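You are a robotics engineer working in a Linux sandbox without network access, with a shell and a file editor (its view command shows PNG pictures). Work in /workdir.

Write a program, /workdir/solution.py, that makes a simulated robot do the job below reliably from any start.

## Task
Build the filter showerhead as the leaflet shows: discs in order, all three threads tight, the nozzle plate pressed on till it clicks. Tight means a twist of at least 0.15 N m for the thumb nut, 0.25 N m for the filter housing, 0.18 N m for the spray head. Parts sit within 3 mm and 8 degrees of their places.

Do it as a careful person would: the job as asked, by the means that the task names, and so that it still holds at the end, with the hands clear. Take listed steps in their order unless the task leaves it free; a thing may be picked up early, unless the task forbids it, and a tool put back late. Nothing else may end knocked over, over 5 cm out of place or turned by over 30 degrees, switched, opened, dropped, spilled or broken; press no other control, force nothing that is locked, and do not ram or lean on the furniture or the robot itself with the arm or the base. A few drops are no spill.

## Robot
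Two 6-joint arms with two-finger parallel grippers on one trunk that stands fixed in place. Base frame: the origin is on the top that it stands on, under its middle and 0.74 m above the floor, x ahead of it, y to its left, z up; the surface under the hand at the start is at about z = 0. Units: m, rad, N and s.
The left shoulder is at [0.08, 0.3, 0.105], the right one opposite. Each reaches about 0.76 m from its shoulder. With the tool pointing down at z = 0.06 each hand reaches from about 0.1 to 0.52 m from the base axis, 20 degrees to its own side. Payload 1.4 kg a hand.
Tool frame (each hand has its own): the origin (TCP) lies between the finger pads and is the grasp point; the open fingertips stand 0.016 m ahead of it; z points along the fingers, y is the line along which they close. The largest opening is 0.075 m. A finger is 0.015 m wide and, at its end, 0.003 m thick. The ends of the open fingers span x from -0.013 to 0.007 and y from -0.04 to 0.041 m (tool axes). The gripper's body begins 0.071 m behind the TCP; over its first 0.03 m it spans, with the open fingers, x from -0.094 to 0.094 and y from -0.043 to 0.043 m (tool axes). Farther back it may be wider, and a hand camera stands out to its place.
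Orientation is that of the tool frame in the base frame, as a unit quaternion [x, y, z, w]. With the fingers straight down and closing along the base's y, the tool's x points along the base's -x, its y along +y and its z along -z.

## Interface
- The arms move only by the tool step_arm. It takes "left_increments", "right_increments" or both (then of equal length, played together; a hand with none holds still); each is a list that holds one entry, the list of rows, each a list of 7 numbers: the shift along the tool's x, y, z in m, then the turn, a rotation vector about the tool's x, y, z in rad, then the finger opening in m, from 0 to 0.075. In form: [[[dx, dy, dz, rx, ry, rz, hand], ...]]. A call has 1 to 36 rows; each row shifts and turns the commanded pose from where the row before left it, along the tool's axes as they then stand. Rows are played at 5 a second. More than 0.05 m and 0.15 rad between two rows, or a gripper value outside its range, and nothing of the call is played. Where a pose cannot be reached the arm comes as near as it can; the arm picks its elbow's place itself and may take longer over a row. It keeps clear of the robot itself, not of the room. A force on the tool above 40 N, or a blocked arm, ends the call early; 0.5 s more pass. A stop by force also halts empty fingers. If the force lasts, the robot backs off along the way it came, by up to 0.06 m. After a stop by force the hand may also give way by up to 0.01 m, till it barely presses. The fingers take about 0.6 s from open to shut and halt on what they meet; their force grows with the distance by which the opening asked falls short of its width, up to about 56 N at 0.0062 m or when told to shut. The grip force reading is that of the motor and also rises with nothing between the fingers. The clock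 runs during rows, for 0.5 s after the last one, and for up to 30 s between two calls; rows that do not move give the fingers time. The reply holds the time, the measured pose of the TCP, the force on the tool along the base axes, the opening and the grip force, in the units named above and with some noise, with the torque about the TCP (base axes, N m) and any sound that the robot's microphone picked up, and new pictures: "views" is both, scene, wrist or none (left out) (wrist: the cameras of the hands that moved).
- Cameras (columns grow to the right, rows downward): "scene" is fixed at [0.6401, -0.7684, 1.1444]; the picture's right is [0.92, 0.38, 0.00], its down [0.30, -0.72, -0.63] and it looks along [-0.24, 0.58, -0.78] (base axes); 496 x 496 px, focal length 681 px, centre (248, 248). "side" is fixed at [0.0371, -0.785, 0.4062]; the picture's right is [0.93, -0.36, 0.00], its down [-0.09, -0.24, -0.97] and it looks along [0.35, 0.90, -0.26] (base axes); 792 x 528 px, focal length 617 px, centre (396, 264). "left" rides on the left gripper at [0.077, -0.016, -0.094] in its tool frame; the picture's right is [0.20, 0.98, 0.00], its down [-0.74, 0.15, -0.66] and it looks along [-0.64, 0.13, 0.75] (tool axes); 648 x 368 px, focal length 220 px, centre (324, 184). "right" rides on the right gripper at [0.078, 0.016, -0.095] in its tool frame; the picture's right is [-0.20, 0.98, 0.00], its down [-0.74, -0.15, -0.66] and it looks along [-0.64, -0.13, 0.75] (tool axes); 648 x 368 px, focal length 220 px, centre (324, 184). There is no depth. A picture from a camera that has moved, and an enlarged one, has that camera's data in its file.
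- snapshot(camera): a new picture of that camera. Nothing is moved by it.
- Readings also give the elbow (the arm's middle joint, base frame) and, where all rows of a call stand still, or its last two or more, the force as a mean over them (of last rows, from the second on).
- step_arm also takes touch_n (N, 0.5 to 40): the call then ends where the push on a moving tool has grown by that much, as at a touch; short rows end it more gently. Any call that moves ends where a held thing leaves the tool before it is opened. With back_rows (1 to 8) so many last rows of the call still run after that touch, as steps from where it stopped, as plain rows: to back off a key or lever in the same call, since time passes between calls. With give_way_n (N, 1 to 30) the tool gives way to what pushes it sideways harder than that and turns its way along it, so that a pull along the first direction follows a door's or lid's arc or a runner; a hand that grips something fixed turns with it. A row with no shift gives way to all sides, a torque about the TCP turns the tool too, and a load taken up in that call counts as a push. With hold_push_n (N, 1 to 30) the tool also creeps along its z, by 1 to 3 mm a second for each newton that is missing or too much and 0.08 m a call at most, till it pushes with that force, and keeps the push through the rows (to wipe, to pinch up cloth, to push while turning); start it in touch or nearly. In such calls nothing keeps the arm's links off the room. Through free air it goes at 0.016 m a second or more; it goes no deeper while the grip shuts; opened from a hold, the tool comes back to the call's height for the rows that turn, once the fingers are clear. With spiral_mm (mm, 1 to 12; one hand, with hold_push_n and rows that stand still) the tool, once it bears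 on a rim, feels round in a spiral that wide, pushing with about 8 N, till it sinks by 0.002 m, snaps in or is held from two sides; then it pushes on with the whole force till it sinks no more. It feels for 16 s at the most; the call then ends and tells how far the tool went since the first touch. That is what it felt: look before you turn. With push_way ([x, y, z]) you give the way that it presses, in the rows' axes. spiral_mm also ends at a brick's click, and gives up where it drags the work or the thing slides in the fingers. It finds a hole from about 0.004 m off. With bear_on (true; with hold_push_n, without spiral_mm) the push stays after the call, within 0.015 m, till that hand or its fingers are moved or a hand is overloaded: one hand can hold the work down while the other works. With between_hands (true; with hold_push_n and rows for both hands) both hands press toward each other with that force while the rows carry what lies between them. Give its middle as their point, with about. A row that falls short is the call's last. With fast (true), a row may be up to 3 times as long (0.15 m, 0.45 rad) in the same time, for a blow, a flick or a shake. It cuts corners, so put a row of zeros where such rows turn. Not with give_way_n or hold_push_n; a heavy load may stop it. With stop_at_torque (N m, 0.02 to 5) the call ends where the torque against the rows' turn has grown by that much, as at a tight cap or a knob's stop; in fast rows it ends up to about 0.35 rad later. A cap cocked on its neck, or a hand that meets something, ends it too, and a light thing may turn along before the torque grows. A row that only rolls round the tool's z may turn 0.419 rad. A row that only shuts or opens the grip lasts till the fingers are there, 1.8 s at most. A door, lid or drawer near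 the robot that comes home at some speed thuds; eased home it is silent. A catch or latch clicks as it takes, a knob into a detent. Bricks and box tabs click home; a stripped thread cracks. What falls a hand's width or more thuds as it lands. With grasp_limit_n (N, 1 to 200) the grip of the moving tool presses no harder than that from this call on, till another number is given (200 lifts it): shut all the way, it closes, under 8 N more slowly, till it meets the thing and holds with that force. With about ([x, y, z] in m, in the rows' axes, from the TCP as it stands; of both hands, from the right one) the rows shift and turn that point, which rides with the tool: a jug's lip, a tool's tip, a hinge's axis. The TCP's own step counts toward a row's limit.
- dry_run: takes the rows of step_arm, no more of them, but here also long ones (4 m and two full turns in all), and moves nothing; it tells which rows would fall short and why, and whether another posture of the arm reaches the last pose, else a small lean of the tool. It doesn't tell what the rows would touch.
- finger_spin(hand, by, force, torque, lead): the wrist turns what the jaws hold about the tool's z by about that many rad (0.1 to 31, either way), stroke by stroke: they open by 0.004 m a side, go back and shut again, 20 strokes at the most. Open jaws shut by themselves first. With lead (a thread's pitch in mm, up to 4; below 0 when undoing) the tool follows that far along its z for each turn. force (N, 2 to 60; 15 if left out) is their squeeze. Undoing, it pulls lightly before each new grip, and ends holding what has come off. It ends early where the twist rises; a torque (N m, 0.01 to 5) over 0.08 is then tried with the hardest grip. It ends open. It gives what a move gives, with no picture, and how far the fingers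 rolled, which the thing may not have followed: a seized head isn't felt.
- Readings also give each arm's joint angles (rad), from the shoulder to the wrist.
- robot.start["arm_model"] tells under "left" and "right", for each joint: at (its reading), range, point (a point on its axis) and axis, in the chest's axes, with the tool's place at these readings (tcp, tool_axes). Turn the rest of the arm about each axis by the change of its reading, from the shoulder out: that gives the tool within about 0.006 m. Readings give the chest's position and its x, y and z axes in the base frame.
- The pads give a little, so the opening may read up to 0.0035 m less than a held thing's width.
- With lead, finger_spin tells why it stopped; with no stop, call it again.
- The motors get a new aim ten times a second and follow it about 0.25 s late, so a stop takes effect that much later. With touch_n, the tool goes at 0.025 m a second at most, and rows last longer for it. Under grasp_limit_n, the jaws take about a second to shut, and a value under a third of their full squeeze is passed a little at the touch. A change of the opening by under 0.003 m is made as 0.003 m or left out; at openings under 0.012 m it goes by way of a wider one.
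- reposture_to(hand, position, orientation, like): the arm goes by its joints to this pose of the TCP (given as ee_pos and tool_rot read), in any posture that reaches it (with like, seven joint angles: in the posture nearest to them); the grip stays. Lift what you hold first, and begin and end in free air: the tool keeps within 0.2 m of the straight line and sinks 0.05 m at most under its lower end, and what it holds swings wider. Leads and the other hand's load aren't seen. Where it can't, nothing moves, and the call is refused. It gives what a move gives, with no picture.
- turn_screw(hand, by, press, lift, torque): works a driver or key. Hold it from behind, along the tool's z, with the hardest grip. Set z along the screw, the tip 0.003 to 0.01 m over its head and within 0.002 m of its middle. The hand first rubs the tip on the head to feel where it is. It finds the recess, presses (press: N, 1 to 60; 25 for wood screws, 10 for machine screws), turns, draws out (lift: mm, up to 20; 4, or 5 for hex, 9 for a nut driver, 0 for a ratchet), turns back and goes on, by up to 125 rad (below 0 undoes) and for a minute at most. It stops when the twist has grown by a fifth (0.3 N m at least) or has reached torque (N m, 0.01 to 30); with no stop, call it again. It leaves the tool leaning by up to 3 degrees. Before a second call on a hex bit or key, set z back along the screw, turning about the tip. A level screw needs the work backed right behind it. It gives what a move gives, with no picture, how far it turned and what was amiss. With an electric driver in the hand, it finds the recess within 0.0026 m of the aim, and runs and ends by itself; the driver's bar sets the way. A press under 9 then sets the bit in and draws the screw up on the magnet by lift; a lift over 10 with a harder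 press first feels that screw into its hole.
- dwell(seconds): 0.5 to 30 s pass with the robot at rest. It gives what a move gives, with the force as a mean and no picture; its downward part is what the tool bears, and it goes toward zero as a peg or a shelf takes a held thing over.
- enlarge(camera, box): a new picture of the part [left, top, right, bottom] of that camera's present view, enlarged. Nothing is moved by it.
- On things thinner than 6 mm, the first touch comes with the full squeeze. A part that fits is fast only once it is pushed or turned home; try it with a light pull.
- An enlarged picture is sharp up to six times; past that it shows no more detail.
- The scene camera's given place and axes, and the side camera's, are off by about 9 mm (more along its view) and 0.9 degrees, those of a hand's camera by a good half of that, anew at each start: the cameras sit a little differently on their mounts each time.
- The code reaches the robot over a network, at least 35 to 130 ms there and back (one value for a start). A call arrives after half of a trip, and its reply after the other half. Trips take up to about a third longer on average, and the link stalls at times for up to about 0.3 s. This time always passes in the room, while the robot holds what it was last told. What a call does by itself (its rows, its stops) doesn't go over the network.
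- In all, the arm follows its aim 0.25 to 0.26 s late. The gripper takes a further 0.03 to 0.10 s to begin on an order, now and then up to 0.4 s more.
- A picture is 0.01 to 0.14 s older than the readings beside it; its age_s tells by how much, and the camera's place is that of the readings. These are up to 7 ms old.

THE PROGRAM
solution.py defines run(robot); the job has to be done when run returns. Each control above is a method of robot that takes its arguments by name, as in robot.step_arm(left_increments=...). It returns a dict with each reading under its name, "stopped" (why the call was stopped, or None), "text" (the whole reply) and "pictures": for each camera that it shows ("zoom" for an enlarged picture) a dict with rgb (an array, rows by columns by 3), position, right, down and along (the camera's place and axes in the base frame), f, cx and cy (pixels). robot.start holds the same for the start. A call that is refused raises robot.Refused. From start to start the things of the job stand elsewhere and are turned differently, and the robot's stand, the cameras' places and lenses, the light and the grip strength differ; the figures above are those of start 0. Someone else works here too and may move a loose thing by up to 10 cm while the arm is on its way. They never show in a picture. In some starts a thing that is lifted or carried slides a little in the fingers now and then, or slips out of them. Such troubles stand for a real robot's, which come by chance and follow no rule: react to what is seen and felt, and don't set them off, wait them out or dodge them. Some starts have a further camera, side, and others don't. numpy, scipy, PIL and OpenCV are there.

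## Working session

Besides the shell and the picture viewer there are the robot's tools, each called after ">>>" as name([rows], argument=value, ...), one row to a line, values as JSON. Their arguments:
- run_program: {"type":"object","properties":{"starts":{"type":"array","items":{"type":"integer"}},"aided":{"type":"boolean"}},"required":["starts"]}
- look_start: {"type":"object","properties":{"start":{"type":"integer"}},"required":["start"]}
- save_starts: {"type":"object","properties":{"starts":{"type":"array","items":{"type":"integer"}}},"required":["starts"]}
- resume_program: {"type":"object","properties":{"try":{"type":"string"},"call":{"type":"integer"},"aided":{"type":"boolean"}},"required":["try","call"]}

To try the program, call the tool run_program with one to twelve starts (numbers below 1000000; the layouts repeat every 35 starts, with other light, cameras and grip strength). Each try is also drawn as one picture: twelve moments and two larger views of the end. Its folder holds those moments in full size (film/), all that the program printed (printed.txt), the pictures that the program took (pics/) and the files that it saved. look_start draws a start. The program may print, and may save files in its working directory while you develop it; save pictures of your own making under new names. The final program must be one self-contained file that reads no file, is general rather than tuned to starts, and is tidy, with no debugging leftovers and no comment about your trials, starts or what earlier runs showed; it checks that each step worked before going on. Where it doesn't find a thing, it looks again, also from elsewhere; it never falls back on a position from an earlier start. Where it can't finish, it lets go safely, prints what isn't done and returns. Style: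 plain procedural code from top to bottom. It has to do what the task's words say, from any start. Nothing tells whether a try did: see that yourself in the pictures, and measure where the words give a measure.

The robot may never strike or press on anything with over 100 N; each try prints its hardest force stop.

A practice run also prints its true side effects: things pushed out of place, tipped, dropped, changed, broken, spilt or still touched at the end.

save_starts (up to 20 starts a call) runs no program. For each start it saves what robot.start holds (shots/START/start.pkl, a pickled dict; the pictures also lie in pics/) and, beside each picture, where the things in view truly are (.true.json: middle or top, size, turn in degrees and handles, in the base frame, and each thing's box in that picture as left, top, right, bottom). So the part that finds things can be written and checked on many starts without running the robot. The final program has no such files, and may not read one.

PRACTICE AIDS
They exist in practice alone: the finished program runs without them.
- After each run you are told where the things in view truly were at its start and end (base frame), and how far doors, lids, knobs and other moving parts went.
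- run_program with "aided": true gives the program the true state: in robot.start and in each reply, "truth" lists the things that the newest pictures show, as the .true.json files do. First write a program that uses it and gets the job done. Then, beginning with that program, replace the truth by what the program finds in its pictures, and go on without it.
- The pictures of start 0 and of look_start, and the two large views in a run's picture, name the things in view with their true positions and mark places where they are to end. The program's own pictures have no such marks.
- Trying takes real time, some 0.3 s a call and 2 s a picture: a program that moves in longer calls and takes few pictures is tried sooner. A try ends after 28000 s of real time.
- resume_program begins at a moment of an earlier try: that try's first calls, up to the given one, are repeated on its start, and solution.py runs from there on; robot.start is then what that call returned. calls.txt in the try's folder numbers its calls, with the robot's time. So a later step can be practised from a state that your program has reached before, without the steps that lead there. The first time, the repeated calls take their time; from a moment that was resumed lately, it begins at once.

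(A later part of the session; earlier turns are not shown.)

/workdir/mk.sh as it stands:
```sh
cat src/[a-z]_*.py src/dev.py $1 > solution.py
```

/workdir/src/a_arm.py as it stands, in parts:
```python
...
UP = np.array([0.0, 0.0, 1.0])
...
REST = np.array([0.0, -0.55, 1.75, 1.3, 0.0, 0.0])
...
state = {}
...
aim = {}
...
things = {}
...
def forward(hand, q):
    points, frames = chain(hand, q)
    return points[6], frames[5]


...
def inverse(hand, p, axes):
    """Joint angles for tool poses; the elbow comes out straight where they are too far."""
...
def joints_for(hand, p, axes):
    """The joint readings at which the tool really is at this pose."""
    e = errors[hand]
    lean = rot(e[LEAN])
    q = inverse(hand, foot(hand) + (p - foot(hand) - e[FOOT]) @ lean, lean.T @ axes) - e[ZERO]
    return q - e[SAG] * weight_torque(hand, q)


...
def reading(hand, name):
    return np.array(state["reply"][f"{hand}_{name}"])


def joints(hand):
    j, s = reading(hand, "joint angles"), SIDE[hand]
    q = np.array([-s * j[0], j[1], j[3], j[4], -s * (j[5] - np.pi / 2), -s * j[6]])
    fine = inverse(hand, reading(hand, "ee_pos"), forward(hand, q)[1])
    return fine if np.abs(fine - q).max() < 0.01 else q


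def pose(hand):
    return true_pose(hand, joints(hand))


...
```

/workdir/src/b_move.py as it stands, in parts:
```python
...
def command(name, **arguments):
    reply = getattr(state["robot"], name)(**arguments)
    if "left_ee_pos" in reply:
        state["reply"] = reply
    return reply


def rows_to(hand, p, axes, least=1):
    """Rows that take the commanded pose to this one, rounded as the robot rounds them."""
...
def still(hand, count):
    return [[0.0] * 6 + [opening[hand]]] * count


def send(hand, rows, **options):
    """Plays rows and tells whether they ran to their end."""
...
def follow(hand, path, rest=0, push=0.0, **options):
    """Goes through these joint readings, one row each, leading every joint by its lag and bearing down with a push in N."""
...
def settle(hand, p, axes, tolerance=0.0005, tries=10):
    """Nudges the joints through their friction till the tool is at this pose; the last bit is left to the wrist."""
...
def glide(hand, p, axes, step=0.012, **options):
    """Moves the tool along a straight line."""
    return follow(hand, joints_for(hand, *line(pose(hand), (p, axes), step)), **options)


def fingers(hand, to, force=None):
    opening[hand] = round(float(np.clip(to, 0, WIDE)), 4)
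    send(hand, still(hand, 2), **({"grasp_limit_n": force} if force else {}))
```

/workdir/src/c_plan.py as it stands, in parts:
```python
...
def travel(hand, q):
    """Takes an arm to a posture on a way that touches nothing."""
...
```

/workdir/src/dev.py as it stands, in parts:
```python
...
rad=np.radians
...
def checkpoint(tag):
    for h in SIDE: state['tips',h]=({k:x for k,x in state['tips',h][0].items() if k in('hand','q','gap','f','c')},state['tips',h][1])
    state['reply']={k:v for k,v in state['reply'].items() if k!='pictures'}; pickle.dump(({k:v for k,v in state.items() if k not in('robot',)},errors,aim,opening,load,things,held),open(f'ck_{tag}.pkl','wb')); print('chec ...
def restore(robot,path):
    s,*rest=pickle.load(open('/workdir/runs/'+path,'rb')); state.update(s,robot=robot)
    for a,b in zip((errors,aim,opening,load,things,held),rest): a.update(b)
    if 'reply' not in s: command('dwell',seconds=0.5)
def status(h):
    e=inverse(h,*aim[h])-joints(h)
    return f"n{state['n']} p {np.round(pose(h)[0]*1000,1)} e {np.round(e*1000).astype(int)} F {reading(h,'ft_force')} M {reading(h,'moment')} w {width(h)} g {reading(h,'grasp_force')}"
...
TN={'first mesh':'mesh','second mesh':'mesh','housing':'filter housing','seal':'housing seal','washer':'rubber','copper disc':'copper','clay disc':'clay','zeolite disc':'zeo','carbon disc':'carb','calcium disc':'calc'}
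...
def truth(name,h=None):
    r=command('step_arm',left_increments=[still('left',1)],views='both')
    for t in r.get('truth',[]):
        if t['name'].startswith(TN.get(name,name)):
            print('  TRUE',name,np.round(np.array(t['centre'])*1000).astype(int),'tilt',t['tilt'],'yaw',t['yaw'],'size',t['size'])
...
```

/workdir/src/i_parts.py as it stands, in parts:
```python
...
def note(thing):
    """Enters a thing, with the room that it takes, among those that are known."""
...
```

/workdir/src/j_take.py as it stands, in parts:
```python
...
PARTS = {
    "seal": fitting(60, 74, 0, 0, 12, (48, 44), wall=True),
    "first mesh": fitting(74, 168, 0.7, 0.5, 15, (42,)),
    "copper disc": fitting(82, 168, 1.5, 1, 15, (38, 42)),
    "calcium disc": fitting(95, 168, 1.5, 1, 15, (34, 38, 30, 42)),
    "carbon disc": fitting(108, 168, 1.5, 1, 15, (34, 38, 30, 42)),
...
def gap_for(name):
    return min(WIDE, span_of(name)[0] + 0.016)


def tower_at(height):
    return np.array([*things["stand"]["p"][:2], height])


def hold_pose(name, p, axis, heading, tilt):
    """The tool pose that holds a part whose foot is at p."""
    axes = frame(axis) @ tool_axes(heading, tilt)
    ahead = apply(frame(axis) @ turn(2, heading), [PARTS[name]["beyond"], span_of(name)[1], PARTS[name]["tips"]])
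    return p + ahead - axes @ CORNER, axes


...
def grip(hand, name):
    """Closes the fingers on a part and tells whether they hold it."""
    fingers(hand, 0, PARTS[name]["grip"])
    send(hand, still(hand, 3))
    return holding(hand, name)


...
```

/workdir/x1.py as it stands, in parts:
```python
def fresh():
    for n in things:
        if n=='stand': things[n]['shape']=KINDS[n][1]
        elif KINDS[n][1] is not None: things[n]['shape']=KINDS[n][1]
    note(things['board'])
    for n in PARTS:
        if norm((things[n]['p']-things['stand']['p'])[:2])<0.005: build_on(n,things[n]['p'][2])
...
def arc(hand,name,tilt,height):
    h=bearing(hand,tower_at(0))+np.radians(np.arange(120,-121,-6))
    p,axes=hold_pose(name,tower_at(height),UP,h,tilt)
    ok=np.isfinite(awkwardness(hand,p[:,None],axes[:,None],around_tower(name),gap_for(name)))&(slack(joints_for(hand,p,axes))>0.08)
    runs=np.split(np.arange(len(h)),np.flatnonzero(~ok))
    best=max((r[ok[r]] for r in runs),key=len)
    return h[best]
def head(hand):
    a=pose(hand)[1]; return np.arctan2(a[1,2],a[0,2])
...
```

>>> resume_program(try="030_start0", call=399, aided=true)

```text
start 0: the program ran to its end; ended at 894 s after 97 calls; force stops 0; side effects: filter high is still touched; picture: runs/031_start0/film.png
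truly, at the start (base frame, m): housing seal middle [0.332, -0.222, 0.019], turned -85.0 degrees; mesh screen middle [0.548, -0.107, 0.004], turned 136.0 degrees; copper filter disc middle [0.422, 0.104, 0.007], turned -140.0 degrees; calcium filter disc middle [0.309, 0.22, 0.007], turned 124.0 degrees; carbon filter disc middle [0.504, 0.269, 0.007], turned 155.0 degrees; clay filter disc middle [0.542, 0.103, 0.007], turned 165.0 degrees; zeolite filter disc middle [0.411, 0.199, 0.007], turned 30.0 degrees; mesh screen middle [0.247, 0.054, 0.004], turned -2.0 degrees; flow limiter middle [0.33, -0.131, 0.01], turned 85.0 degrees; rubber washer middle [0.34, -0.28, 0.02], turned -90.0 degrees; thumb nut middle [0.33, 0.102, 0.007], turned -65.0 degrees; filter housing middle [0.605, -0.172, 0.029], turned 79.0 degrees; spray head middle [0.299, -0.025, 0.031], turned 76.0 degrees; nozzle plate middle [0.427, -0.155, 0.007], turned -76.0 degrees; leaflet middle [0.715, 0.176, 0.133], turned -90.0 degrees
truly, at the end (base frame, m): housing seal middle [0.411, -0.051, 0.07], turned -108.0 degrees; mesh screen middle [0.41, -0.049, 0.078], turned 148.0 degrees; copper filter disc middle [0.41, -0.049, 0.088], turned -134.0 degrees; calcium filter disc middle [0.41, -0.049, 0.101], turned 74.0 degrees; carbon filter disc middle [0.41, -0.05, 0.114], turned 108.0 degrees; clay filter disc middle [0.411, -0.05, 0.127], turned 130.0 degrees; zeolite filter disc middle [0.409, -0.05, 0.14], turned 157.0 degrees; mesh screen middle [0.41, -0.05, 0.151], turned -115.0 degrees; flow limiter middle [0.33, -0.131, 0.01], turned 85.0 degrees; rubber washer middle [0.34, -0.28, 0.02], turned -90.0 degrees; thumb nut middle [0.41, -0.05, 0.161], turned -93.0 degrees; filter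 housing middle [0.605, -0.172, 0.029], turned 79.0 degrees; spray head middle [0.299, -0.025, 0.031], turned 76.0 degrees; nozzle plate middle [0.427, -0.155, 0.007], turned -76.0 degrees; leaflet middle [0.715, 0.176, 0.133], turned -90.0 degrees
 [410 -50 166] tilt 0 yaw 76.0 size [0.028, 0.028, 0.013]
0.16025000000000006
  turn -36.0 -1.869 n444 p [404.9 -47.3 178.6] e [ 5 17 -9 15  8  3] F [-1.7 -1.5  0.2] M [-0.05  0.03  0.05] w 0.026 g 11.3
  turn -36.0 -1.803 n449 p [404.6 -47.1 177. ] e [ 6 15 -9 15 14  6] F [-0.9 -2.3  1. ] M [0.06 0.03 0.07] w 0.0267 g 14.3
  turn -36.0 -3.114 n454 p [404.4 -47.3 176.6] e [  7  23 -20  24  15   1] F [-1.1 -0.6 -0.2] M [-0.03  0.09  0.01] w 0.0272 g 14.8
  TRUE thumb nut [410 -50 165] tilt 0 yaw 10.0 size [0.028, 0.028, 0.013]
0.15852500000000008
  turn -36.0 -2.304 n460 p [404.4 -47.3 175.9] e [  9  19 -13  18  21   4] F [-0.4 -1.2 -0.4] M [-0.07  0.12  0.03] w 0.0269 g 14.2
  turn -36.0 -2.351 n467 p [404.3 -46.8 173.7] e [  8  16 -15  20  21   5] F [-0.8 -1.8  0.2] M [0.03 0.12 0.06] w 0.0258 g 13.8
  turn -36.0 -2.186 n474 p [405.6 -47.8 175.6] e [  9  19 -12  19  12   5] F [-0.1 -2.   1.2] M [ 0.1   0.1  -0.01] w 0.0253 g 15.0
  TRUE thumb nut [410 -50 163] tilt 0 yaw -62.0 size [0.028, 0.028, 0.013]
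0.1568000000000001
  turn -36.0 -2.287 n481 p [403.9 -47.  173.7] e [  5  17 -14  17  15   6] F [-1.1 -1.8 -0.2] M [-0.01 -0.04  0.12] w 0.0267 g 13.6
  turn -36.0 -1.448 n488 p [404.8 -47.5 174.5] e [ 8 16 -7 11 14 -5] F [-0.8 -2.   1.3] M [ 0.14 -0.12  0.05] w 0.0272 g 15.2
STOP 494 stopped in row 20 (right hand): the torque grew by the amount asked; the commanded pose is now the measured one
  turn -4.0 0.0 n494 p [402.3 -49.5 173.7] e [0 0 0 0 0 0] F [1.8 0.4 1.6] M [ 0.18 -0.02 -0.08] w 0.0272 g 15.1
t: 891.5
left_ee_pos: [0.259, 0.3007, 0.2587]
left_tool_rot: [0.001, 0.948, 0.002, 0.318]
left_ft_force: [0.5, 0.4, 0.8]
left_moment: [0.02, 0.04, 0.0]
left_gripper_width: 0.0623
left_grasp_force: 0.1
left_joint angles: [0.0, -0.541, 0.0, 1.735, 1.302, 1.574, -0.002]
left_elbow: [-0.056, 0.3, 0.3309]
right_ee_pos: [0.3987, -0.036, 0.1866]
right_tool_rot: [0.042, 0.939, 0.036, 0.34]
right_ft_force: [1.8, 0.4, 1.6]
right_moment: [0.18, -0.02, -0.08]
right_gripper_width: 0.0272
right_grasp_force: 15.1
right_joint angles: [0.759, 0.222, 0.0, 1.424, 0.925, 1.997, 0.723]
right_elbow: [0.1162, -0.2459, 0.363]
right joints allow a turn about the tool's z of: [1.222, -2.793]
chest position: [-0.0001, -0.0001, 0.1048]
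chest axes: [[1.0, 0.0, 0.0], [0.0, 1.0, 0.0], [0.0, 0.0, 1.0]]
stopped in row 20 (right hand): the torque grew by the amount asked; the commanded pose is now the measured one
  TRUE thumb nut [410 -50 161] tilt 0 yaw -93.0 size [0.028, 0.028, 0.013]
```

```bash
cd /workdir; cat runs/031_start0/printed.txt | cut -c1-200
```

```text
  turn -36.0 -2.274 n400 p [405.1 -47.8 182.6] e [  8  20 -11  18  14   3] F [-0.6 -1.6 -0.7] M [ 0.03 -0.05  0.07] w 0.0255 g 11.2
  TRUE thumb nut [410 -50 170] tilt 0 yaw -149.0 size [0.028, 0.028, 0.013]
0.1637
  turn -36.0 -2.24 n406 p [404.7 -47.5 181. ] e [  7  17 -12  17  15   9] F [-1.  -1.1  0.5] M [-0.1   0.08  0.04] w 0.026 g 11.1
  turn -36.0 -3.233 n411 p [404.4 -47.1 180.7] e [  6  23 -20  24  15   6] F [-0.7 -1.6  0.1] M [-0.03 -0.03  0.03] w 0.0267 g 14.0
  turn -36.0 -2.491 n418 p [404.3 -47.  180.8] e [  5  20 -14  19  12   5] F [ 0.  -0.4 -1.1] M [0.05 0.07 0.02] w 0.0272 g 15.6
  TRUE thumb nut [410 -50 168] tilt 0 yaw 145.0 size [0.028, 0.028, 0.013]
0.16197500000000004
  turn -36.0 -3.069 n425 p [404.8 -47.4 180.1] e [  7  23 -18  24  12   6] F [-0.3 -2.4  0.2] M [-0.05 -0.01  0.06] w 0.027 g 12.4
  turn -36.0 -2.028 n431 p [405.  -47.4 179.8] e [ 8 18 -9 17 15  5] F [-1.1 -1.7 -0.2] M [ 0.12 -0.01  0.02] w 0.0255 g 14.4
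  turn -36.0 -2.398 n436 p [405.3 -47.5 179.7] e [  8  21 -12  20  12   6] F [ 0.1 -1.6 -0.3] M [-0.15  0.03  0.06] w 0.0255 g 9.2
  TRUE thumb nut [410 -50 166] tilt 0 yaw 76.0 size [0.028, 0.028, 0.013]
0.16025000000000006
  turn -36.0 -1.869 n444 p [404.9 -47.3 178.6] e [ 5 17 -9 15  8  3] F [-1.7 -1.5  0.2] M [-0.05  0.03  0.05] w 0.026 g 11.3
  turn -36.0 -1.803 n449 p [404.6 -47.1 177. ] e [ 6 15 -9 15 14  6] F [-0.9 -2.3  1. ] M [0.06 0.03 0.07] w 0.0267 g 14.3
  turn -36.0 -3.114 n454 p [404.4 -47.3 176.6] e [  7  23 -20  24  15   1] F [-1.1 -0.6 -0.2] M [-0.03  0.09  0.01] w 0.0272 g 14.8
  TRUE thumb nut [410 -50 165] tilt 0 yaw 10.0 size [0.028, 0.028, 0.013]
0.15852500000000008
  turn -36.0 -2.304 n460 p [404.4 -47.3 175.9] e [  9  19 -13  18  21   4] F [-0.4 -1.2 -0.4] M [-0.07  0.12  0.03] w 0.0269 g 14.2
  turn -36.0 -2.351 n467 p [404.3 -46.8 173.7] e [  8  16 -15  20  21   5] F [-0.8 -1.8  0.2] M [0.03 0.12 0.06] w 0.0258 g 13.8
  turn -36.0 -2.186 n474 p [405.6 -47.8 175.6] e [  9  19 -12  19  12   5] F [-0.1 -2.   1.2] M [ 0.1   0.1  -0.01] w 0.0253 g 15.0
  TRUE thumb nut [410 -50 163] tilt 0 yaw -62.0 size [0.028, 0.028, 0.013]
0.1568000000000001
  turn -36.0 -2.287 n481 p [403.9 -47.  173.7] e [  5  17 -14  17  15   6] F [-1.1 -1.8 -0.2] M [-0.01 -0.04  0.12] w 0.0267 g 13.6
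  turn -36.0 -1.448 n488 p [404.8 -47.5 174.5] e [ 8 16 -7 11 14 -5] F [-0.8 -2.   1.3] M [ 0.14 -0.12  0.05] w 0.0272 g 15.2
STOP 494 stopped in row 20 (right hand): the torque grew by the amount asked; the commanded pose is now the measured one
  turn -4.0 0.0 n494 p [402.3 -49.5 173.7] e [0 0 0 0 0 0] F [1.8 0.4 1.6] M [ 0.18 -0.02 -0.08] w 0.0272 g 15.1
t: 891.5
left_ee_pos: [0.259, 0.3007, 0.2587]
left_tool_rot: [0.001, 0.948, 0.002, 0.318]
left_ft_force: [0.5, 0.4, 0.8]
left_moment: [0.02, 0.04, 0.0]
left_gripper_width: 0.0623
left_grasp_force: 0.1
left_joint angles: [0.0, -0.541, 0.0, 1.735, 1.302, 1.574, -0.002]
left_elbow: [-0.056, 0.3, 0.3309]
right_ee_pos: [0.3987, -0.036, 0.1866]
right_tool_rot: [0.042, 0.939, 0.036, 0.34]
right_ft_force: [1.8, 0.4, 1.6]
right_moment: [0.18, -0.02, -0.08]
right_gripper_width: 0.0272
right_grasp_force: 15.1
right_joint angles: [0.759, 0.222, 0.0, 1.424, 0.925, 1.997, 0.723]
right_elbow: [0.1162, -0.2459, 0.363]
right joints allow a turn about the tool's z of: [1.222, -2.793]
chest position: [-0.0001, -0.0001, 0.1048]
chest axes: [[1.0, 0.0, 0.0], [0.0, 1.0, 0.0], [0.0, 0.0, 1.0]]
stopped in row 20 (right hand): the torque grew by the amount asked; the commanded pose is now the measured one
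  TRUE thumb nut [410 -50 161] tilt 0 yaw -93.0 size [0.028, 0.028, 0.013]
```

```bash
cd /workdir
cat >> x1.py <<'EOF'
def resync(robot,n,*hands):
    state['reply']=robot.start; state['n']=n
    for h in hands: aim[h]=forward(h,joints(h))
def twist(hand):
    return reading(hand,'moment')[2]+np.cross(pose(hand)[0]-tower_at(0),reading(hand,'ft_force'))[2]
def yaw(name):
    r=command('step_arm',left_increments=[still('left',1)],views='scene')
    return [(t['yaw'],t['centre'][2]) for t in r['truth'] if t['name'].startswith(TN.get(name,name))]
EOF
cat > e16.py <<'EOF'
def run(robot):
    restore(robot,'030_start0/ck_nut_on.pkl'); fresh()
    name='thumb nut'; hand,tilt,hands=state['job']; resync(robot,494,hand); H=arc(hand,name,tilt,0.16)
    PARTS[name]['tips']=0.0045; z=0.155
    for force in (15,30,56):
        fingers(hand,gap_for(name)); h0=H[6]
        follow(hand,joints_for(hand,*hold_pose(name,tower_at(z),UP,np.linspace(head(hand),h0,12),tilt)))
        settle(hand,*hold_pose(name,tower_at(z),UP,h0,tilt),0.0007,5)
        PARTS[name]['grip']=force; grip(hand,name); print('force',force,yaw(name),status(hand))
        for d in (1,2,3,4,6,8,10,13,16,20,25,30,35,40):
            follow(hand,joints_for(hand,*hold_pose(name,tower_at(z),UP,np.array([h0-rad(d)]),tilt)),rest=3)
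            print('  ',d,np.degrees(h0-head(hand)).round(1),round(twist(hand),2),status(hand)[26:],yaw(name) if d in (4,10,20,30,40) else '')
    print(state['reply']['text'][:900])
    fingers(hand,gap_for(name)); truth(name)
EOF
sh mk.sh "x1.py e16.py"
```

```text
(no output)
```

>>> resume_program(try="031_start0", call=494, aided=true)

```text
start 0: the program ran to its end; ended at 1002 s after 82 calls; force stops 0; side effects: none; picture: runs/032_start0/film.png
truly, at the start (base frame, m): housing seal middle [0.332, -0.222, 0.019], turned -85.0 degrees; mesh screen middle [0.548, -0.107, 0.004], turned 136.0 degrees; copper filter disc middle [0.422, 0.104, 0.007], turned -140.0 degrees; calcium filter disc middle [0.309, 0.22, 0.007], turned 124.0 degrees; carbon filter disc middle [0.504, 0.269, 0.007], turned 155.0 degrees; clay filter disc middle [0.542, 0.103, 0.007], turned 165.0 degrees; zeolite filter disc middle [0.411, 0.199, 0.007], turned 30.0 degrees; mesh screen middle [0.247, 0.054, 0.004], turned -2.0 degrees; flow limiter middle [0.33, -0.131, 0.01], turned 85.0 degrees; rubber washer middle [0.34, -0.28, 0.02], turned -90.0 degrees; thumb nut middle [0.33, 0.102, 0.007], turned -65.0 degrees; filter housing middle [0.605, -0.172, 0.029], turned 79.0 degrees; spray head middle [0.299, -0.025, 0.031], turned 76.0 degrees; nozzle plate middle [0.427, -0.155, 0.007], turned -76.0 degrees; leaflet middle [0.715, 0.176, 0.133], turned -90.0 degrees
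truly, at the end (base frame, m): housing seal middle [0.411, -0.051, 0.07], turned -108.0 degrees; mesh screen middle [0.41, -0.049, 0.078], turned 148.0 degrees; copper filter disc middle [0.41, -0.049, 0.088], turned -134.0 degrees; calcium filter disc middle [0.41, -0.049, 0.101], turned 74.0 degrees; carbon filter disc middle [0.41, -0.05, 0.114], turned 107.0 degrees; clay filter disc middle [0.411, -0.05, 0.127], turned 129.0 degrees; zeolite filter disc middle [0.409, -0.05, 0.14], turned 155.0 degrees; mesh screen middle [0.41, -0.05, 0.151], turned -118.0 degrees; flow limiter middle [0.33, -0.131, 0.01], turned 85.0 degrees; rubber washer middle [0.34, -0.28, 0.02], turned -90.0 degrees; thumb nut middle [0.41, -0.05, 0.161], turned -96.0 degrees; filter housing middle [0.605, -0.172, 0.029], turned 79.0 degrees; spray head middle [0.299, -0.025, 0.031], turned 76.0 degrees; nozzle plate middle [0.427, -0.155, 0.007], turned -76.0 degrees; leaflet middle [0.715, 0.176, 0.133], turned -90.0 degrees
)]
force 56 [(-96.0, 0.161)] n555 p [422.4 -41.8 181.5] e [-4 -5 -3 43  6 11] F [-0.4 -0.9 -0.7] M [ 0.01 -0.02 -0.02] w 0.0 g 42.7
   1 2.0 0.03  e [  0 -21  16  71  24  16] F [1.  0.9 0.8] M [ 0.03 -0.02  0.03] w 0.0 g 42.4 
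   2 2.5 0.01  e [  5 -21  14  72  30  23] F [2.5 0.6 1.4] M [0.   0.03 0.02] w 0.0 g 42.5 
   3 3.7 0.02  e [  3 -22  16  71  27  21] F [0.9 0.3 1.5] M [ 0.   -0.02  0.02] w 0.0 g 42.5 
   4 4.6 -0.03  e [  5 -20  13  74  29  22] F [2.5 1.7 0.4] M [ 0.03  0.02 -0.03] w 0.0 g 41.8 [(-96.0, 0.161)]
   6 6.2 -0.01  e [  6 -25  19  67  31  21] F [2.5 0.2 1. ] M [-0.02  0.    0.01] w 0.0 g 42.4 
   8 8.1 0.02  e [  6 -24  17  70  30  23] F [1.9 0.4 1.5] M [-0.03  0.03  0.03] w 0.0 g 41.9 
   10 10.0 0.03  e [  7 -22  14  73  30  25] F [1.2 0.7 0.2] M [ 0.   -0.02  0.03] w 0.0 g 42.4 [(-96.0, 0.161)]
   13 13.4 -0.02  e [  4 -18   9  79  22  19] F [1.8 1.6 2.1] M [-0.03  0.02 -0.02] w 0.0 g 42.3 
   16 15.6 -0.0  e [  8 -23  15  72  30  16] F [ 1.7 -0.1  0.9] M [ 0.04 -0.02  0.01] w 0.0 g 42.3 
   20 19.7 -0.01  e [  7 -21  11  75  25  19] F [2.8 0.5 1.7] M [ 0.   -0.02  0.  ] w 0.0 g 42.4 [(-96.0, 0.161)]
   25 24.3 0.07  e [  9 -19   8  78  26  22] F [1.3 0.7 1.3] M [-0.02  0.06  0.07] w 0.0 g 42.4 
   30 29.3 0.05  e [  9 -16   6  79  22  19] F [-0.4  0.3  0.9] M [ 0.04 -0.02  0.04] w 0.0 g 42.8 [(-96.0, 0.161)]
   35 33.7 0.04  e [  8 -17  -4  76  23  21] F [1.1 1.2 0.9] M [ 0.01 -0.01  0.04] w 0.0 g 42.1 
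   40 38.2 -0.01  e [  5 -17 -10  76  23  16] F [ 1.4  0.1 -0.1] M [0.03 0.   0.  ] w 0.0 g 42.9 [(-96.0, 0.161)]
t: 999.7
left_ee_pos: [0.259, 0.3006, 0.2587]
left_tool_rot: [0.001, 0.948, 0.002, 0.317]
left_ft_force: [0.6, 0.5, -0.4]
left_mean force: [-0.19, -0.09, -0.02]
left_moment: [0.02, 0.0, -0.03]
left_gripper_width: 0.0623
left_grasp_force: 0.1
left_joint angles: [0.002, -0.541, 0.0, 1.735, 1.302, 1.574, -0.002]
left_elbow: [-0.056, 0.3, 0.3309]
right_ee_pos: [0.4127, -0.0301, 0.2004]
right_tool_rot: [-0.26, 0.878, 0.138, 0.377]
right_ft_force: [1.9, 0.0, 0.5]
right_mean force: [0.52, 0.35, 0.0]
right_moment: [0.01, -0.02, -0.01]
right_gripper_width: 0.0
right_grasp_force: 42.8
right_joint angles: [0.649, 0.099, 0.0, 1.602, 0.614, 1.578, 0.072]
right_elbow: [0.0969, -0.2719, 0.368]
left joints allow a turn about the tool's z of: [2.269, -2.269]
chest position: [-0.0001, -0.0001, 0.1048]
chest axes: [[1.0, 0.0, 0.0], [0.0, 1.0, 0.0], [0.0, 0.0, 1.0]]
  TRUE thumb nut [410 -50 161] tilt 0 yaw -96.0 size [0.028, 0.028, 0.013]
```

```bash
cd /workdir; head -50 runs/032_start0/printed.txt | cut -c1-200
```

```text
force 15 [(-93.0, 0.161)] n501 p [406.5 -52.1 175.2] e [ -1 -12   4  -7  19  18] F [-0.9 -0.1 -0.6] M [-0.01 -0.08  0.01] w 0.0263 g 13.9
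   1 -0.9 0.0  e [  2 -18  19 -19  22  23] F [ 0.3 -0.3  1. ] M [ 0.05 -0.07  0.  ] w 0.0263 g 14.0 
   2 0.0 0.04  e [  3 -17  16 -17  25  29] F [-0.4  0.   1.1] M [ 0.02 -0.08  0.04] w 0.0262 g 14.2 
   3 1.0 0.03  e [  4 -15  13 -13  27  28] F [ 0.  -0.5  2.4] M [ 0.01 -0.09  0.03] w 0.026 g 13.4 
   4 2.3 -0.01  e [  3 -11   5  -4  26  28] F [-0.4  0.1  1.6] M [-0.02 -0.08 -0.01] w 0.026 g 12.3 [(-93.0, 0.161)]
   6 4.2 -0.0  e [  3 -15  10  -8  26  25] F [0.6 1.4 1.2] M [-0.01 -0.1   0.  ] w 0.0256 g 9.4 
   8 6.0 0.08  e [  5 -10   2   0  31  30] F [1.5 0.9 0.8] M [-0.03 -0.02  0.08] w 0.0255 g 9.3 
   10 8.1 0.09  e [ 4 -8  1  1 29 33] F [1.  1.2 1.6] M [-0.02 -0.03  0.09] w 0.0253 g 9.1 [(-93.0, 0.161)]
   13 11.0 0.19  e [ 4 -8  0  3 30 40] F [1.6 0.6 0.6] M [-0.04  0.01  0.19] w 0.0256 g 9.9 
   16 13.8 0.23  e [  3 -14   8  -3  31  42] F [1.1 0.6 1.4] M [-0.06  0.04  0.23] w 0.0259 g 12.0 
   20 18.3 0.16  e [ 1 -8 -1 10 25 37] F [2.3 0.2 1. ] M [-0.09 -0.03  0.16] w 0.0265 g 14.7 [(-93.0, 0.161)]
   25 22.7 0.22  e [  4 -14   4  26  32  41] F [3.1 1.5 0.2] M [-0.02 -0.02  0.23] w 0.0267 g 16.6 
   30 28.1 0.17  e [  4 -12   0  37  28  36] F [3.  2.2 0.2] M [-0.05 -0.02  0.18] w 0.0267 g 17.1 [(-94.0, 0.161)]
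   35 33.1 0.07  e [  7 -17 -11  34  29  28] F [2.6 1.8 0.2] M [ 0.05 -0.01  0.07] w 0.0262 g 12.9 
   40 38.3 0.01  e [  6 -10 -14  52  23  26] F [ 2.3  0.7 -1.8] M [ 0.02 -0.04  0.02] w 0.0216 g 12.1 [(-94.0, 0.161)]
force 30 [(-93.0, 0.161)] n526 p [407.2 -53.3 174.6] e [-2 -7  0 -2 16 20] F [ 0.3  0.9 -0.5] M [-0.01 -0.13 -0.03] w 0.0262 g 26.3
   1 -0.9 -0.05  e [  2 -16   3 -16  22  32] F [-1.2 -0.2  1. ] M [-0.05 -0.35 -0.05] w 0.0262 g 26.0 
   2 0.0 -0.0  e [  1 -19  18 -21  21  34] F [0.9 1.2 0.5] M [-0.01 -0.21  0.  ] w 0.026 g 28.1 
   3 1.2 -0.04  e [  3 -12   6  -8  27  34] F [ 0.1  1.1 -0.3] M [-0.03 -0.42 -0.04] w 0.0259 g 27.5 
   4 1.8 0.1  e [  4 -18  16 -17  27  36] F [ 0.6 -0.7  2.4] M [-0.08 -0.18  0.1 ] w 0.0258 g 27.1 [(-93.0, 0.161)]
   6 3.8 0.03  e [  4 -16  10 -10  29  35] F [-0.2 -0.1  1. ] M [-0.04 -0.12  0.03] w 0.0255 g 27.9 
   8 5.9 0.18  e [  3 -15  10  -9  28  36] F [0.4 0.1 2. ] M [ 0.03 -0.06  0.18] w 0.0252 g 26.3 
   10 7.3 0.19  e [  6 -17  12 -11  37  50] F [-0.7  0.9  0.8] M [-0.06 -0.25  0.19] w 0.0251 g 27.2 [(-93.0, 0.161)]
   13 10.3 0.48  e [  4 -15   8  -7  36  58] F [ 2.6 -0.4  2.4] M [-0.1   0.23  0.48] w 0.0251 g 27.6 
   16 12.6 0.41  e [  7 -14   6  -5  45  66] F [ 1.5 -0.8  2.1] M [-0.05  0.07  0.41] w 0.0253 g 29.2 
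   20 16.6 0.56  e [  7 -12   2   4  47  65] F [ 2.3 -1.   1.5] M [0.   0.15 0.56] w 0.0258 g 31.3 [(-95.0, 0.161)]
   25 21.8 0.43  e [  6 -16   5  13  43  61] F [1.4 0.7 2.1] M [-0.16  0.06  0.43] w 0.0262 g 34.4 
   30 27.0 0.35  e [  7 -16   6  28  41  56] F [ 2.8  2.1 -0.6] M [-0.02 -0.03  0.36] w 0.0266 g 29.0 [(-96.0, 0.161)]
   35 32.6 0.3  e [  5 -19 -10  30  32  52] F [ 3.4  1.2 -5.7] M [ 0.03 -0.09  0.31] w 0.0267 g 29.0 
STOP 545 stopped in row 1 (right hand): the held thing left the tool; the commanded pose is now the measured one
   40 39.1 0.03  e [  6 -16  -5  58  14  23] F [0.6 0.  1.2] M [0.06 0.02 0.03] w 0.0147 g 0.0 [(-96.0, 0.161)]
force 56 [(-96.0, 0.161)] n555 p [422.4 -41.8 181.5] e [-4 -5 -3 43  6 11] F [-0.4 -0.9 -0.7] M [ 0.01 -0.02 -0.02] w 0.0 g 42.7
   1 2.0 0.03  e [  0 -21  16  71  24  16] F [1.  0.9 0.8] M [ 0.03 -0.02  0.03] w 0.0 g 42.4 
   2 2.5 0.01  e [  5 -21  14  72  30  23] F [2.5 0.6 1.4] M [0.   0.03 0.02] w 0.0 g 42.5 
   3 3.7 0.02  e [  3 -22  16  71  27  21] F [0.9 0.3 1.5] M [ 0.   -0.02  0.02] w 0.0 g 42.5 
   4 4.6 -0.03  e [  5 -20  13  74  29  22] F [2.5 1.7 0.4] M [ 0.03  0.02 -0.03] w 0.0 g 41.8 [(-96.0, 0.161)]
   6 6.2 -0.01  e [  6 -25  19  67  31  21] F [2.5 0.2 1. ] M [-0.02  0.    0.01] w 0.0 g 42.4 
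   8 8.1 0.02  e [  6 -24  17  70  30  23] F [1.9 0.4 1.5] M [-0.03  0.03  0.03] w 0.0 g 41.9 
   10 10.0 0.03  e [  7 -22  14  73  30  25] F [1.2 0.7 0.2] M [ 0.   -0.02  0.03] w 0.0 g 42.4 [(-96.0, 0.161)]
   13 13.4 -0.02  e [  4 -18   9  79  22  19] F [1.8 1.6 2.1] M [-0.03  0.02 -0.02] w 0.0 g 42.3 
   16 15.6 -0.0  e [  8 -23  15  72  30  16] F [ 1.7 -0.1  0.9] M [ 0.04 -0.02  0.01] w 0.0 g 42.3 
   20 19.7 -0.01  e [  7 -21  11  75  25  19] F [2.8 0.5 1.7] M [ 0.   -0.02  0.  ] w 0.0 g 42.4 [(-96.0, 0.161)]
   25 24.3 0.07  e [  9 -19   8  78  26  22] F [1.3 0.7 1.3] M [-0.02  0.06  0.07] w 0.0 g 42.4 
   30 29.3 0.05  e [  9 -16   6  79  22  19] F [-0.4  0.3  0.9] M [ 0.04 -0.02  0.04] w 0.0 g 42.8 [(-96.0, 0.161)]
   35 33.7 0.04  e [  8 -17  -4  76  23  21] F [1.1 1.2 0.9] M [ 0.01 -0.01  0.04] w 0.0 g 42.1 
   40 38.2 -0.01  e [  5 -17 -10  76  23  16] F [ 1.4  0.1 -0.1] M [0.03 0.   0.  ] w 0.0 g 42.9 [(-96.0, 0.161)]
t: 999.7
left_ee_pos: [0.259, 0.3006, 0.2587]
left_tool_rot: [0.001, 0.948, 0.002, 0.317]
left_ft_force: [0.6, 0.5, -0.4]
```

```bash
cd /workdir
cat >> x1.py <<'EOF'
def sync(hand):
    r=command('reposture_to',hand=hand,position=reading(hand,'ee_pos').tolist(),orientation=reading(hand,'tool_rot').tolist(),like=reading(hand,'joint angles').tolist())
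    return r
EOF
cat > e17.py <<'EOF'
def band(hand):
    # dead band centre per joint
    p,a=aim[hand]; q=inverse(hand,p,a); out=[]
    for s in (1,-1):
        send(hand,rows_to(hand,*forward(hand,q+s*0.025),3)+rows_to(hand,*forward(hand,q),4)+still(hand,2)); out.append(q-joints(hand))
    print('band',np.round(np.mean(out,0)*1000),np.round((out[1]-out[0])*500))
def run(robot):
    restore(robot,'030_start0/ck_nut_on.pkl'); fresh()
    name='thumb nut'; hand,tilt,hands=state['job']; resync(robot,494,hand); H=arc(hand,name,tilt,0.16)
    PARTS[name]['tips']=0.004; z=0.155
    fingers(hand,0.06); glide(hand,pose(hand)[0]+0.02*UP,pose(hand)[1]); band(hand); band('left')
    t=state['reply']['t']; before=reading(hand,'ee_pos'),Rotation.from_quat(reading(hand,'tool_rot')).as_matrix(); print(status(hand))
    r=sync(hand); aim[hand]=before; print(r['t']-t,status(hand),r['text'][-300:]); band(hand)
    for force in (56,):
        fingers(hand,gap_for(name)); h0=H[10]
        follow(hand,joints_for(hand,*hold_pose(name,tower_at(z+0.02),UP,np.linspace(head(hand),h0,12),tilt)))
        glide(hand,*hold_pose(name,tower_at(z),UP,h0,tilt),0.004)
        settle(hand,*hold_pose(name,tower_at(z),UP,h0,tilt),0.0007,5)
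        PARTS[name]['grip']=force; grip(hand,name); print('force',force,yaw(name),status(hand))
        for d in (2,4,6,8,10,13,16,20,25,30):
            follow(hand,joints_for(hand,*hold_pose(name,tower_at(z),UP,np.array([h0-rad(d)]),tilt)),rest=3)
            print('  ',d,np.degrees(h0-head(hand)).round(1),round(twist(hand),2),status(hand)[26:],yaw(name) if d in (4,10,20,30,40) else '')
    fingers(hand,gap_for(name)); truth(name)
    glide(hand,pose(hand)[0]+0.03*UP,pose(hand)[1]); travel(hand,REST)
    note(dict(things[name],p=tower_at(z),axis=UP)); checkpoint('nut_tight')
EOF
sh mk.sh "x1.py e17.py"
```

```text
(no output)
```

>>> resume_program(try="031_start0", call=494, aided=true)

```text
start 0: the program ran to its end; ended at 946 s after 35 calls; force stops 0; side effects: none; picture: runs/033_start0/film.png
truly, at the start (base frame, m): housing seal middle [0.332, -0.222, 0.019], turned -85.0 degrees; mesh screen middle [0.548, -0.107, 0.004], turned 136.0 degrees; copper filter disc middle [0.422, 0.104, 0.007], turned -140.0 degrees; calcium filter disc middle [0.309, 0.22, 0.007], turned 124.0 degrees; carbon filter disc middle [0.504, 0.269, 0.007], turned 155.0 degrees; clay filter disc middle [0.542, 0.103, 0.007], turned 165.0 degrees; zeolite filter disc middle [0.411, 0.199, 0.007], turned 30.0 degrees; mesh screen middle [0.247, 0.054, 0.004], turned -2.0 degrees; flow limiter middle [0.33, -0.131, 0.01], turned 85.0 degrees; rubber washer middle [0.34, -0.28, 0.02], turned -90.0 degrees; thumb nut middle [0.33, 0.102, 0.007], turned -65.0 degrees; filter housing middle [0.605, -0.172, 0.029], turned 79.0 degrees; spray head middle [0.299, -0.025, 0.031], turned 76.0 degrees; nozzle plate middle [0.427, -0.155, 0.007], turned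 -76.0 degrees; leaflet middle [0.715, 0.176, 0.133], turned -90.0 degrees
truly, at the end (base frame, m): housing seal middle [0.411, -0.051, 0.07], turned -108.0 degrees; mesh screen middle [0.41, -0.049, 0.078], turned 148.0 degrees; copper filter disc middle [0.41, -0.049, 0.088], turned -134.0 degrees; calcium filter disc middle [0.41, -0.049, 0.101], turned 74.0 degrees; carbon filter disc middle [0.41, -0.05, 0.114], turned 107.0 degrees; clay filter disc middle [0.411, -0.05, 0.127], turned 129.0 degrees; zeolite filter disc middle [0.409, -0.05, 0.14], turned 155.0 degrees; mesh screen middle [0.41, -0.05, 0.151], turned -118.0 degrees; flow limiter middle [0.33, -0.131, 0.01], turned 85.0 degrees; rubber washer middle [0.34, -0.28, 0.02], turned -90.0 degrees; thumb nut middle [0.41, -0.05, 0.161], turned -97.0 degrees; filter housing middle [0.605, -0.172, 0.029], turned 79.0 degrees; spray head middle [0.299, -0.025, 0.031], turned 76.0 degrees; nozzle plate middle [0.427, -0.155, 0.007], turned -76.0 degrees
band [ -0.   5. -16.  16.   9.  19.] [ 6.  9. 11.  8. 10.  6.]
band [  1. -16.   1.   5.  -5. -10.] [-1.  8.  5.  9.  0.  4.]
n500 p [404.6 -50.  198.6] e [ 6 15 -5 25 19 24] F [0.3 0.2 0. ] M [-0.02  0.   -0.02] w 0.0602 g 0.1
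0.8999999999999773 n501 p [404.7 -50.2 198.9] e [ 0  1 -1  1 -1  1] F [0.3 0.2 1.2] M [ 0.   -0.02  0.01] w 0.0602 g 0.0 .2]
right_moment: [0.0, -0.02, 0.01]
right_gripper_width: 0.0602
right_grasp_force: 0.0
right_joint angles: [0.749, 0.227, 0.0, 1.321, 0.997, 1.977, 0.686]
right_elbow: [0.1181, -0.2459, 0.362]
chest position: [-0.0001, -0.0001, 0.1048]
chest axes: [[1.0, 0.0, 0.0], [0.0, 1.0, 0.0], [0.0, 0.0, 1.0]]
band [ 1.  0. -3. -2.  3. -0.] [4. 8. 5. 6. 7. 4.]
force 56 [(-93.0, 0.161)] n511 p [405.5 -52.5 175.5] e [ 0  1 -1 -7  6 -1] F [ 1.1 -0.8 -0.4] M [0.07 0.08 0.12] w 0.0266 g 55.9
   2 0.3 0.3  e [  5  10 -14  11  24  34] F [-0.1 -0.8 -0.3] M [ 0.05 -0.03  0.3 ] w 0.0266 g 55.8 
   4 1.8 0.58  e [  6   2 -10   0  30  44] F [ 1.9 -3.2  1.9] M [0.19 0.25 0.57] w 0.0266 g 56.4 [(-94.0, 0.161)]
   6 3.3 0.5  e [  7 -13   5 -16  36  54] F [0.  0.1 1.8] M [-0.14  0.02  0.5 ] w 0.0267 g 56.5 
   8 5.5 0.52  e [  6 -14  16 -16  33  56] F [1.9 0.3 0.3] M [-0.08  0.04  0.52] w 0.0267 g 56.0 
   10 7.9 0.49  e [  4 -11  10  -8  29  54] F [ 1.7 -0.6  0.2] M [-0.02 -0.01  0.49] w 0.0267 g 56.7 [(-96.0, 0.161)]
   13 10.4 0.48  e [ 7 -9  4  5 35 59] F [ 0.3 -0.1  1.2] M [-0.12 -0.1   0.48] w 0.0267 g 56.0 
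   16 14.2 0.4  e [  4  -2 -13  14  25  51] F [ 0.5 -0.6 -1.1] M [-0.06 -0.07  0.4 ] w 0.0267 g 56.2 
   20 18.6 0.32  e [  2  11 -17  15  20  46] F [-1.  -0.8  0.2] M [-0.13 -0.04  0.32] w 0.0265 g 55.4 [(-97.0, 0.161)]
   25 24.3 0.24  e [  1   8 -11   8  13  32] F [-0.6 -1.1 -0.7] M [-0.04 -0.07  0.24] w 0.0259 g 55.9 
   30 29.4 0.06  e [  4  11 -17  18  12  17] F [-0.5  0.  -0.5] M [0.03 0.06 0.06] w 0.0249 g 55.8 [(-97.0, 0.161)]
  TRUE thumb nut [410 -50 161] tilt 0 yaw -97.0 size [0.028, 0.028, 0.013]
checkpoint nut_tight call 529 t 945.6
```

```bash
cd /workdir; head -22 runs/033_start0/printed.txt | cut -c1-300
```

```text
band [ -0.   5. -16.  16.   9.  19.] [ 6.  9. 11.  8. 10.  6.]
band [  1. -16.   1.   5.  -5. -10.] [-1.  8.  5.  9.  0.  4.]
n500 p [404.6 -50.  198.6] e [ 6 15 -5 25 19 24] F [0.3 0.2 0. ] M [-0.02  0.   -0.02] w 0.0602 g 0.1
0.8999999999999773 n501 p [404.7 -50.2 198.9] e [ 0  1 -1  1 -1  1] F [0.3 0.2 1.2] M [ 0.   -0.02  0.01] w 0.0602 g 0.0 .2]
right_moment: [0.0, -0.02, 0.01]
right_gripper_width: 0.0602
right_grasp_force: 0.0
right_joint angles: [0.749, 0.227, 0.0, 1.321, 0.997, 1.977, 0.686]
right_elbow: [0.1181, -0.2459, 0.362]
chest position: [-0.0001, -0.0001, 0.1048]
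chest axes: [[1.0, 0.0, 0.0], [0.0, 1.0, 0.0], [0.0, 0.0, 1.0]]
band [ 1.  0. -3. -2.  3. -0.] [4. 8. 5. 6. 7. 4.]
force 56 [(-93.0, 0.161)] n511 p [405.5 -52.5 175.5] e [ 0  1 -1 -7  6 -1] F [ 1.1 -0.8 -0.4] M [0.07 0.08 0.12] w 0.0266 g 55.9
   2 0.3 0.3  e [  5  10 -14  11  24  34] F [-0.1 -0.8 -0.3] M [ 0.05 -0.03  0.3 ] w 0.0266 g 55.8 
   4 1.8 0.58  e [  6   2 -10   0  30  44] F [ 1.9 -3.2  1.9] M [0.19 0.25 0.57] w 0.0266 g 56.4 [(-94.0, 0.161)]
   6 3.3 0.5  e [  7 -13   5 -16  36  54] F [0.  0.1 1.8] M [-0.14  0.02  0.5 ] w 0.0267 g 56.5 
   8 5.5 0.52  e [  6 -14  16 -16  33  56] F [1.9 0.3 0.3] M [-0.08  0.04  0.52] w 0.0267 g 56.0 
   10 7.9 0.49  e [  4 -11  10  -8  29  54] F [ 1.7 -0.6  0.2] M [-0.02 -0.01  0.49] w 0.0267 g 56.7 [(-96.0, 0.161)]
   13 10.4 0.48  e [ 7 -9  4  5 35 59] F [ 0.3 -0.1  1.2] M [-0.12 -0.1   0.48] w 0.0267 g 56.0 
   16 14.2 0.4  e [  4  -2 -13  14  25  51] F [ 0.5 -0.6 -1.1] M [-0.06 -0.07  0.4 ] w 0.0267 g 56.2 
   20 18.6 0.32  e [  2  11 -17  15  20  46] F [-1.  -0.8  0.2] M [-0.13 -0.04  0.32] w 0.0265 g 55.4 [(-97.0, 0.161)]
   25 24.3 0.24  e [  1   8 -11   8  13  32] F [-0.6 -1.1 -0.7] M [-0.04 -0.07  0.24] w 0.0259 g 55.9 
```

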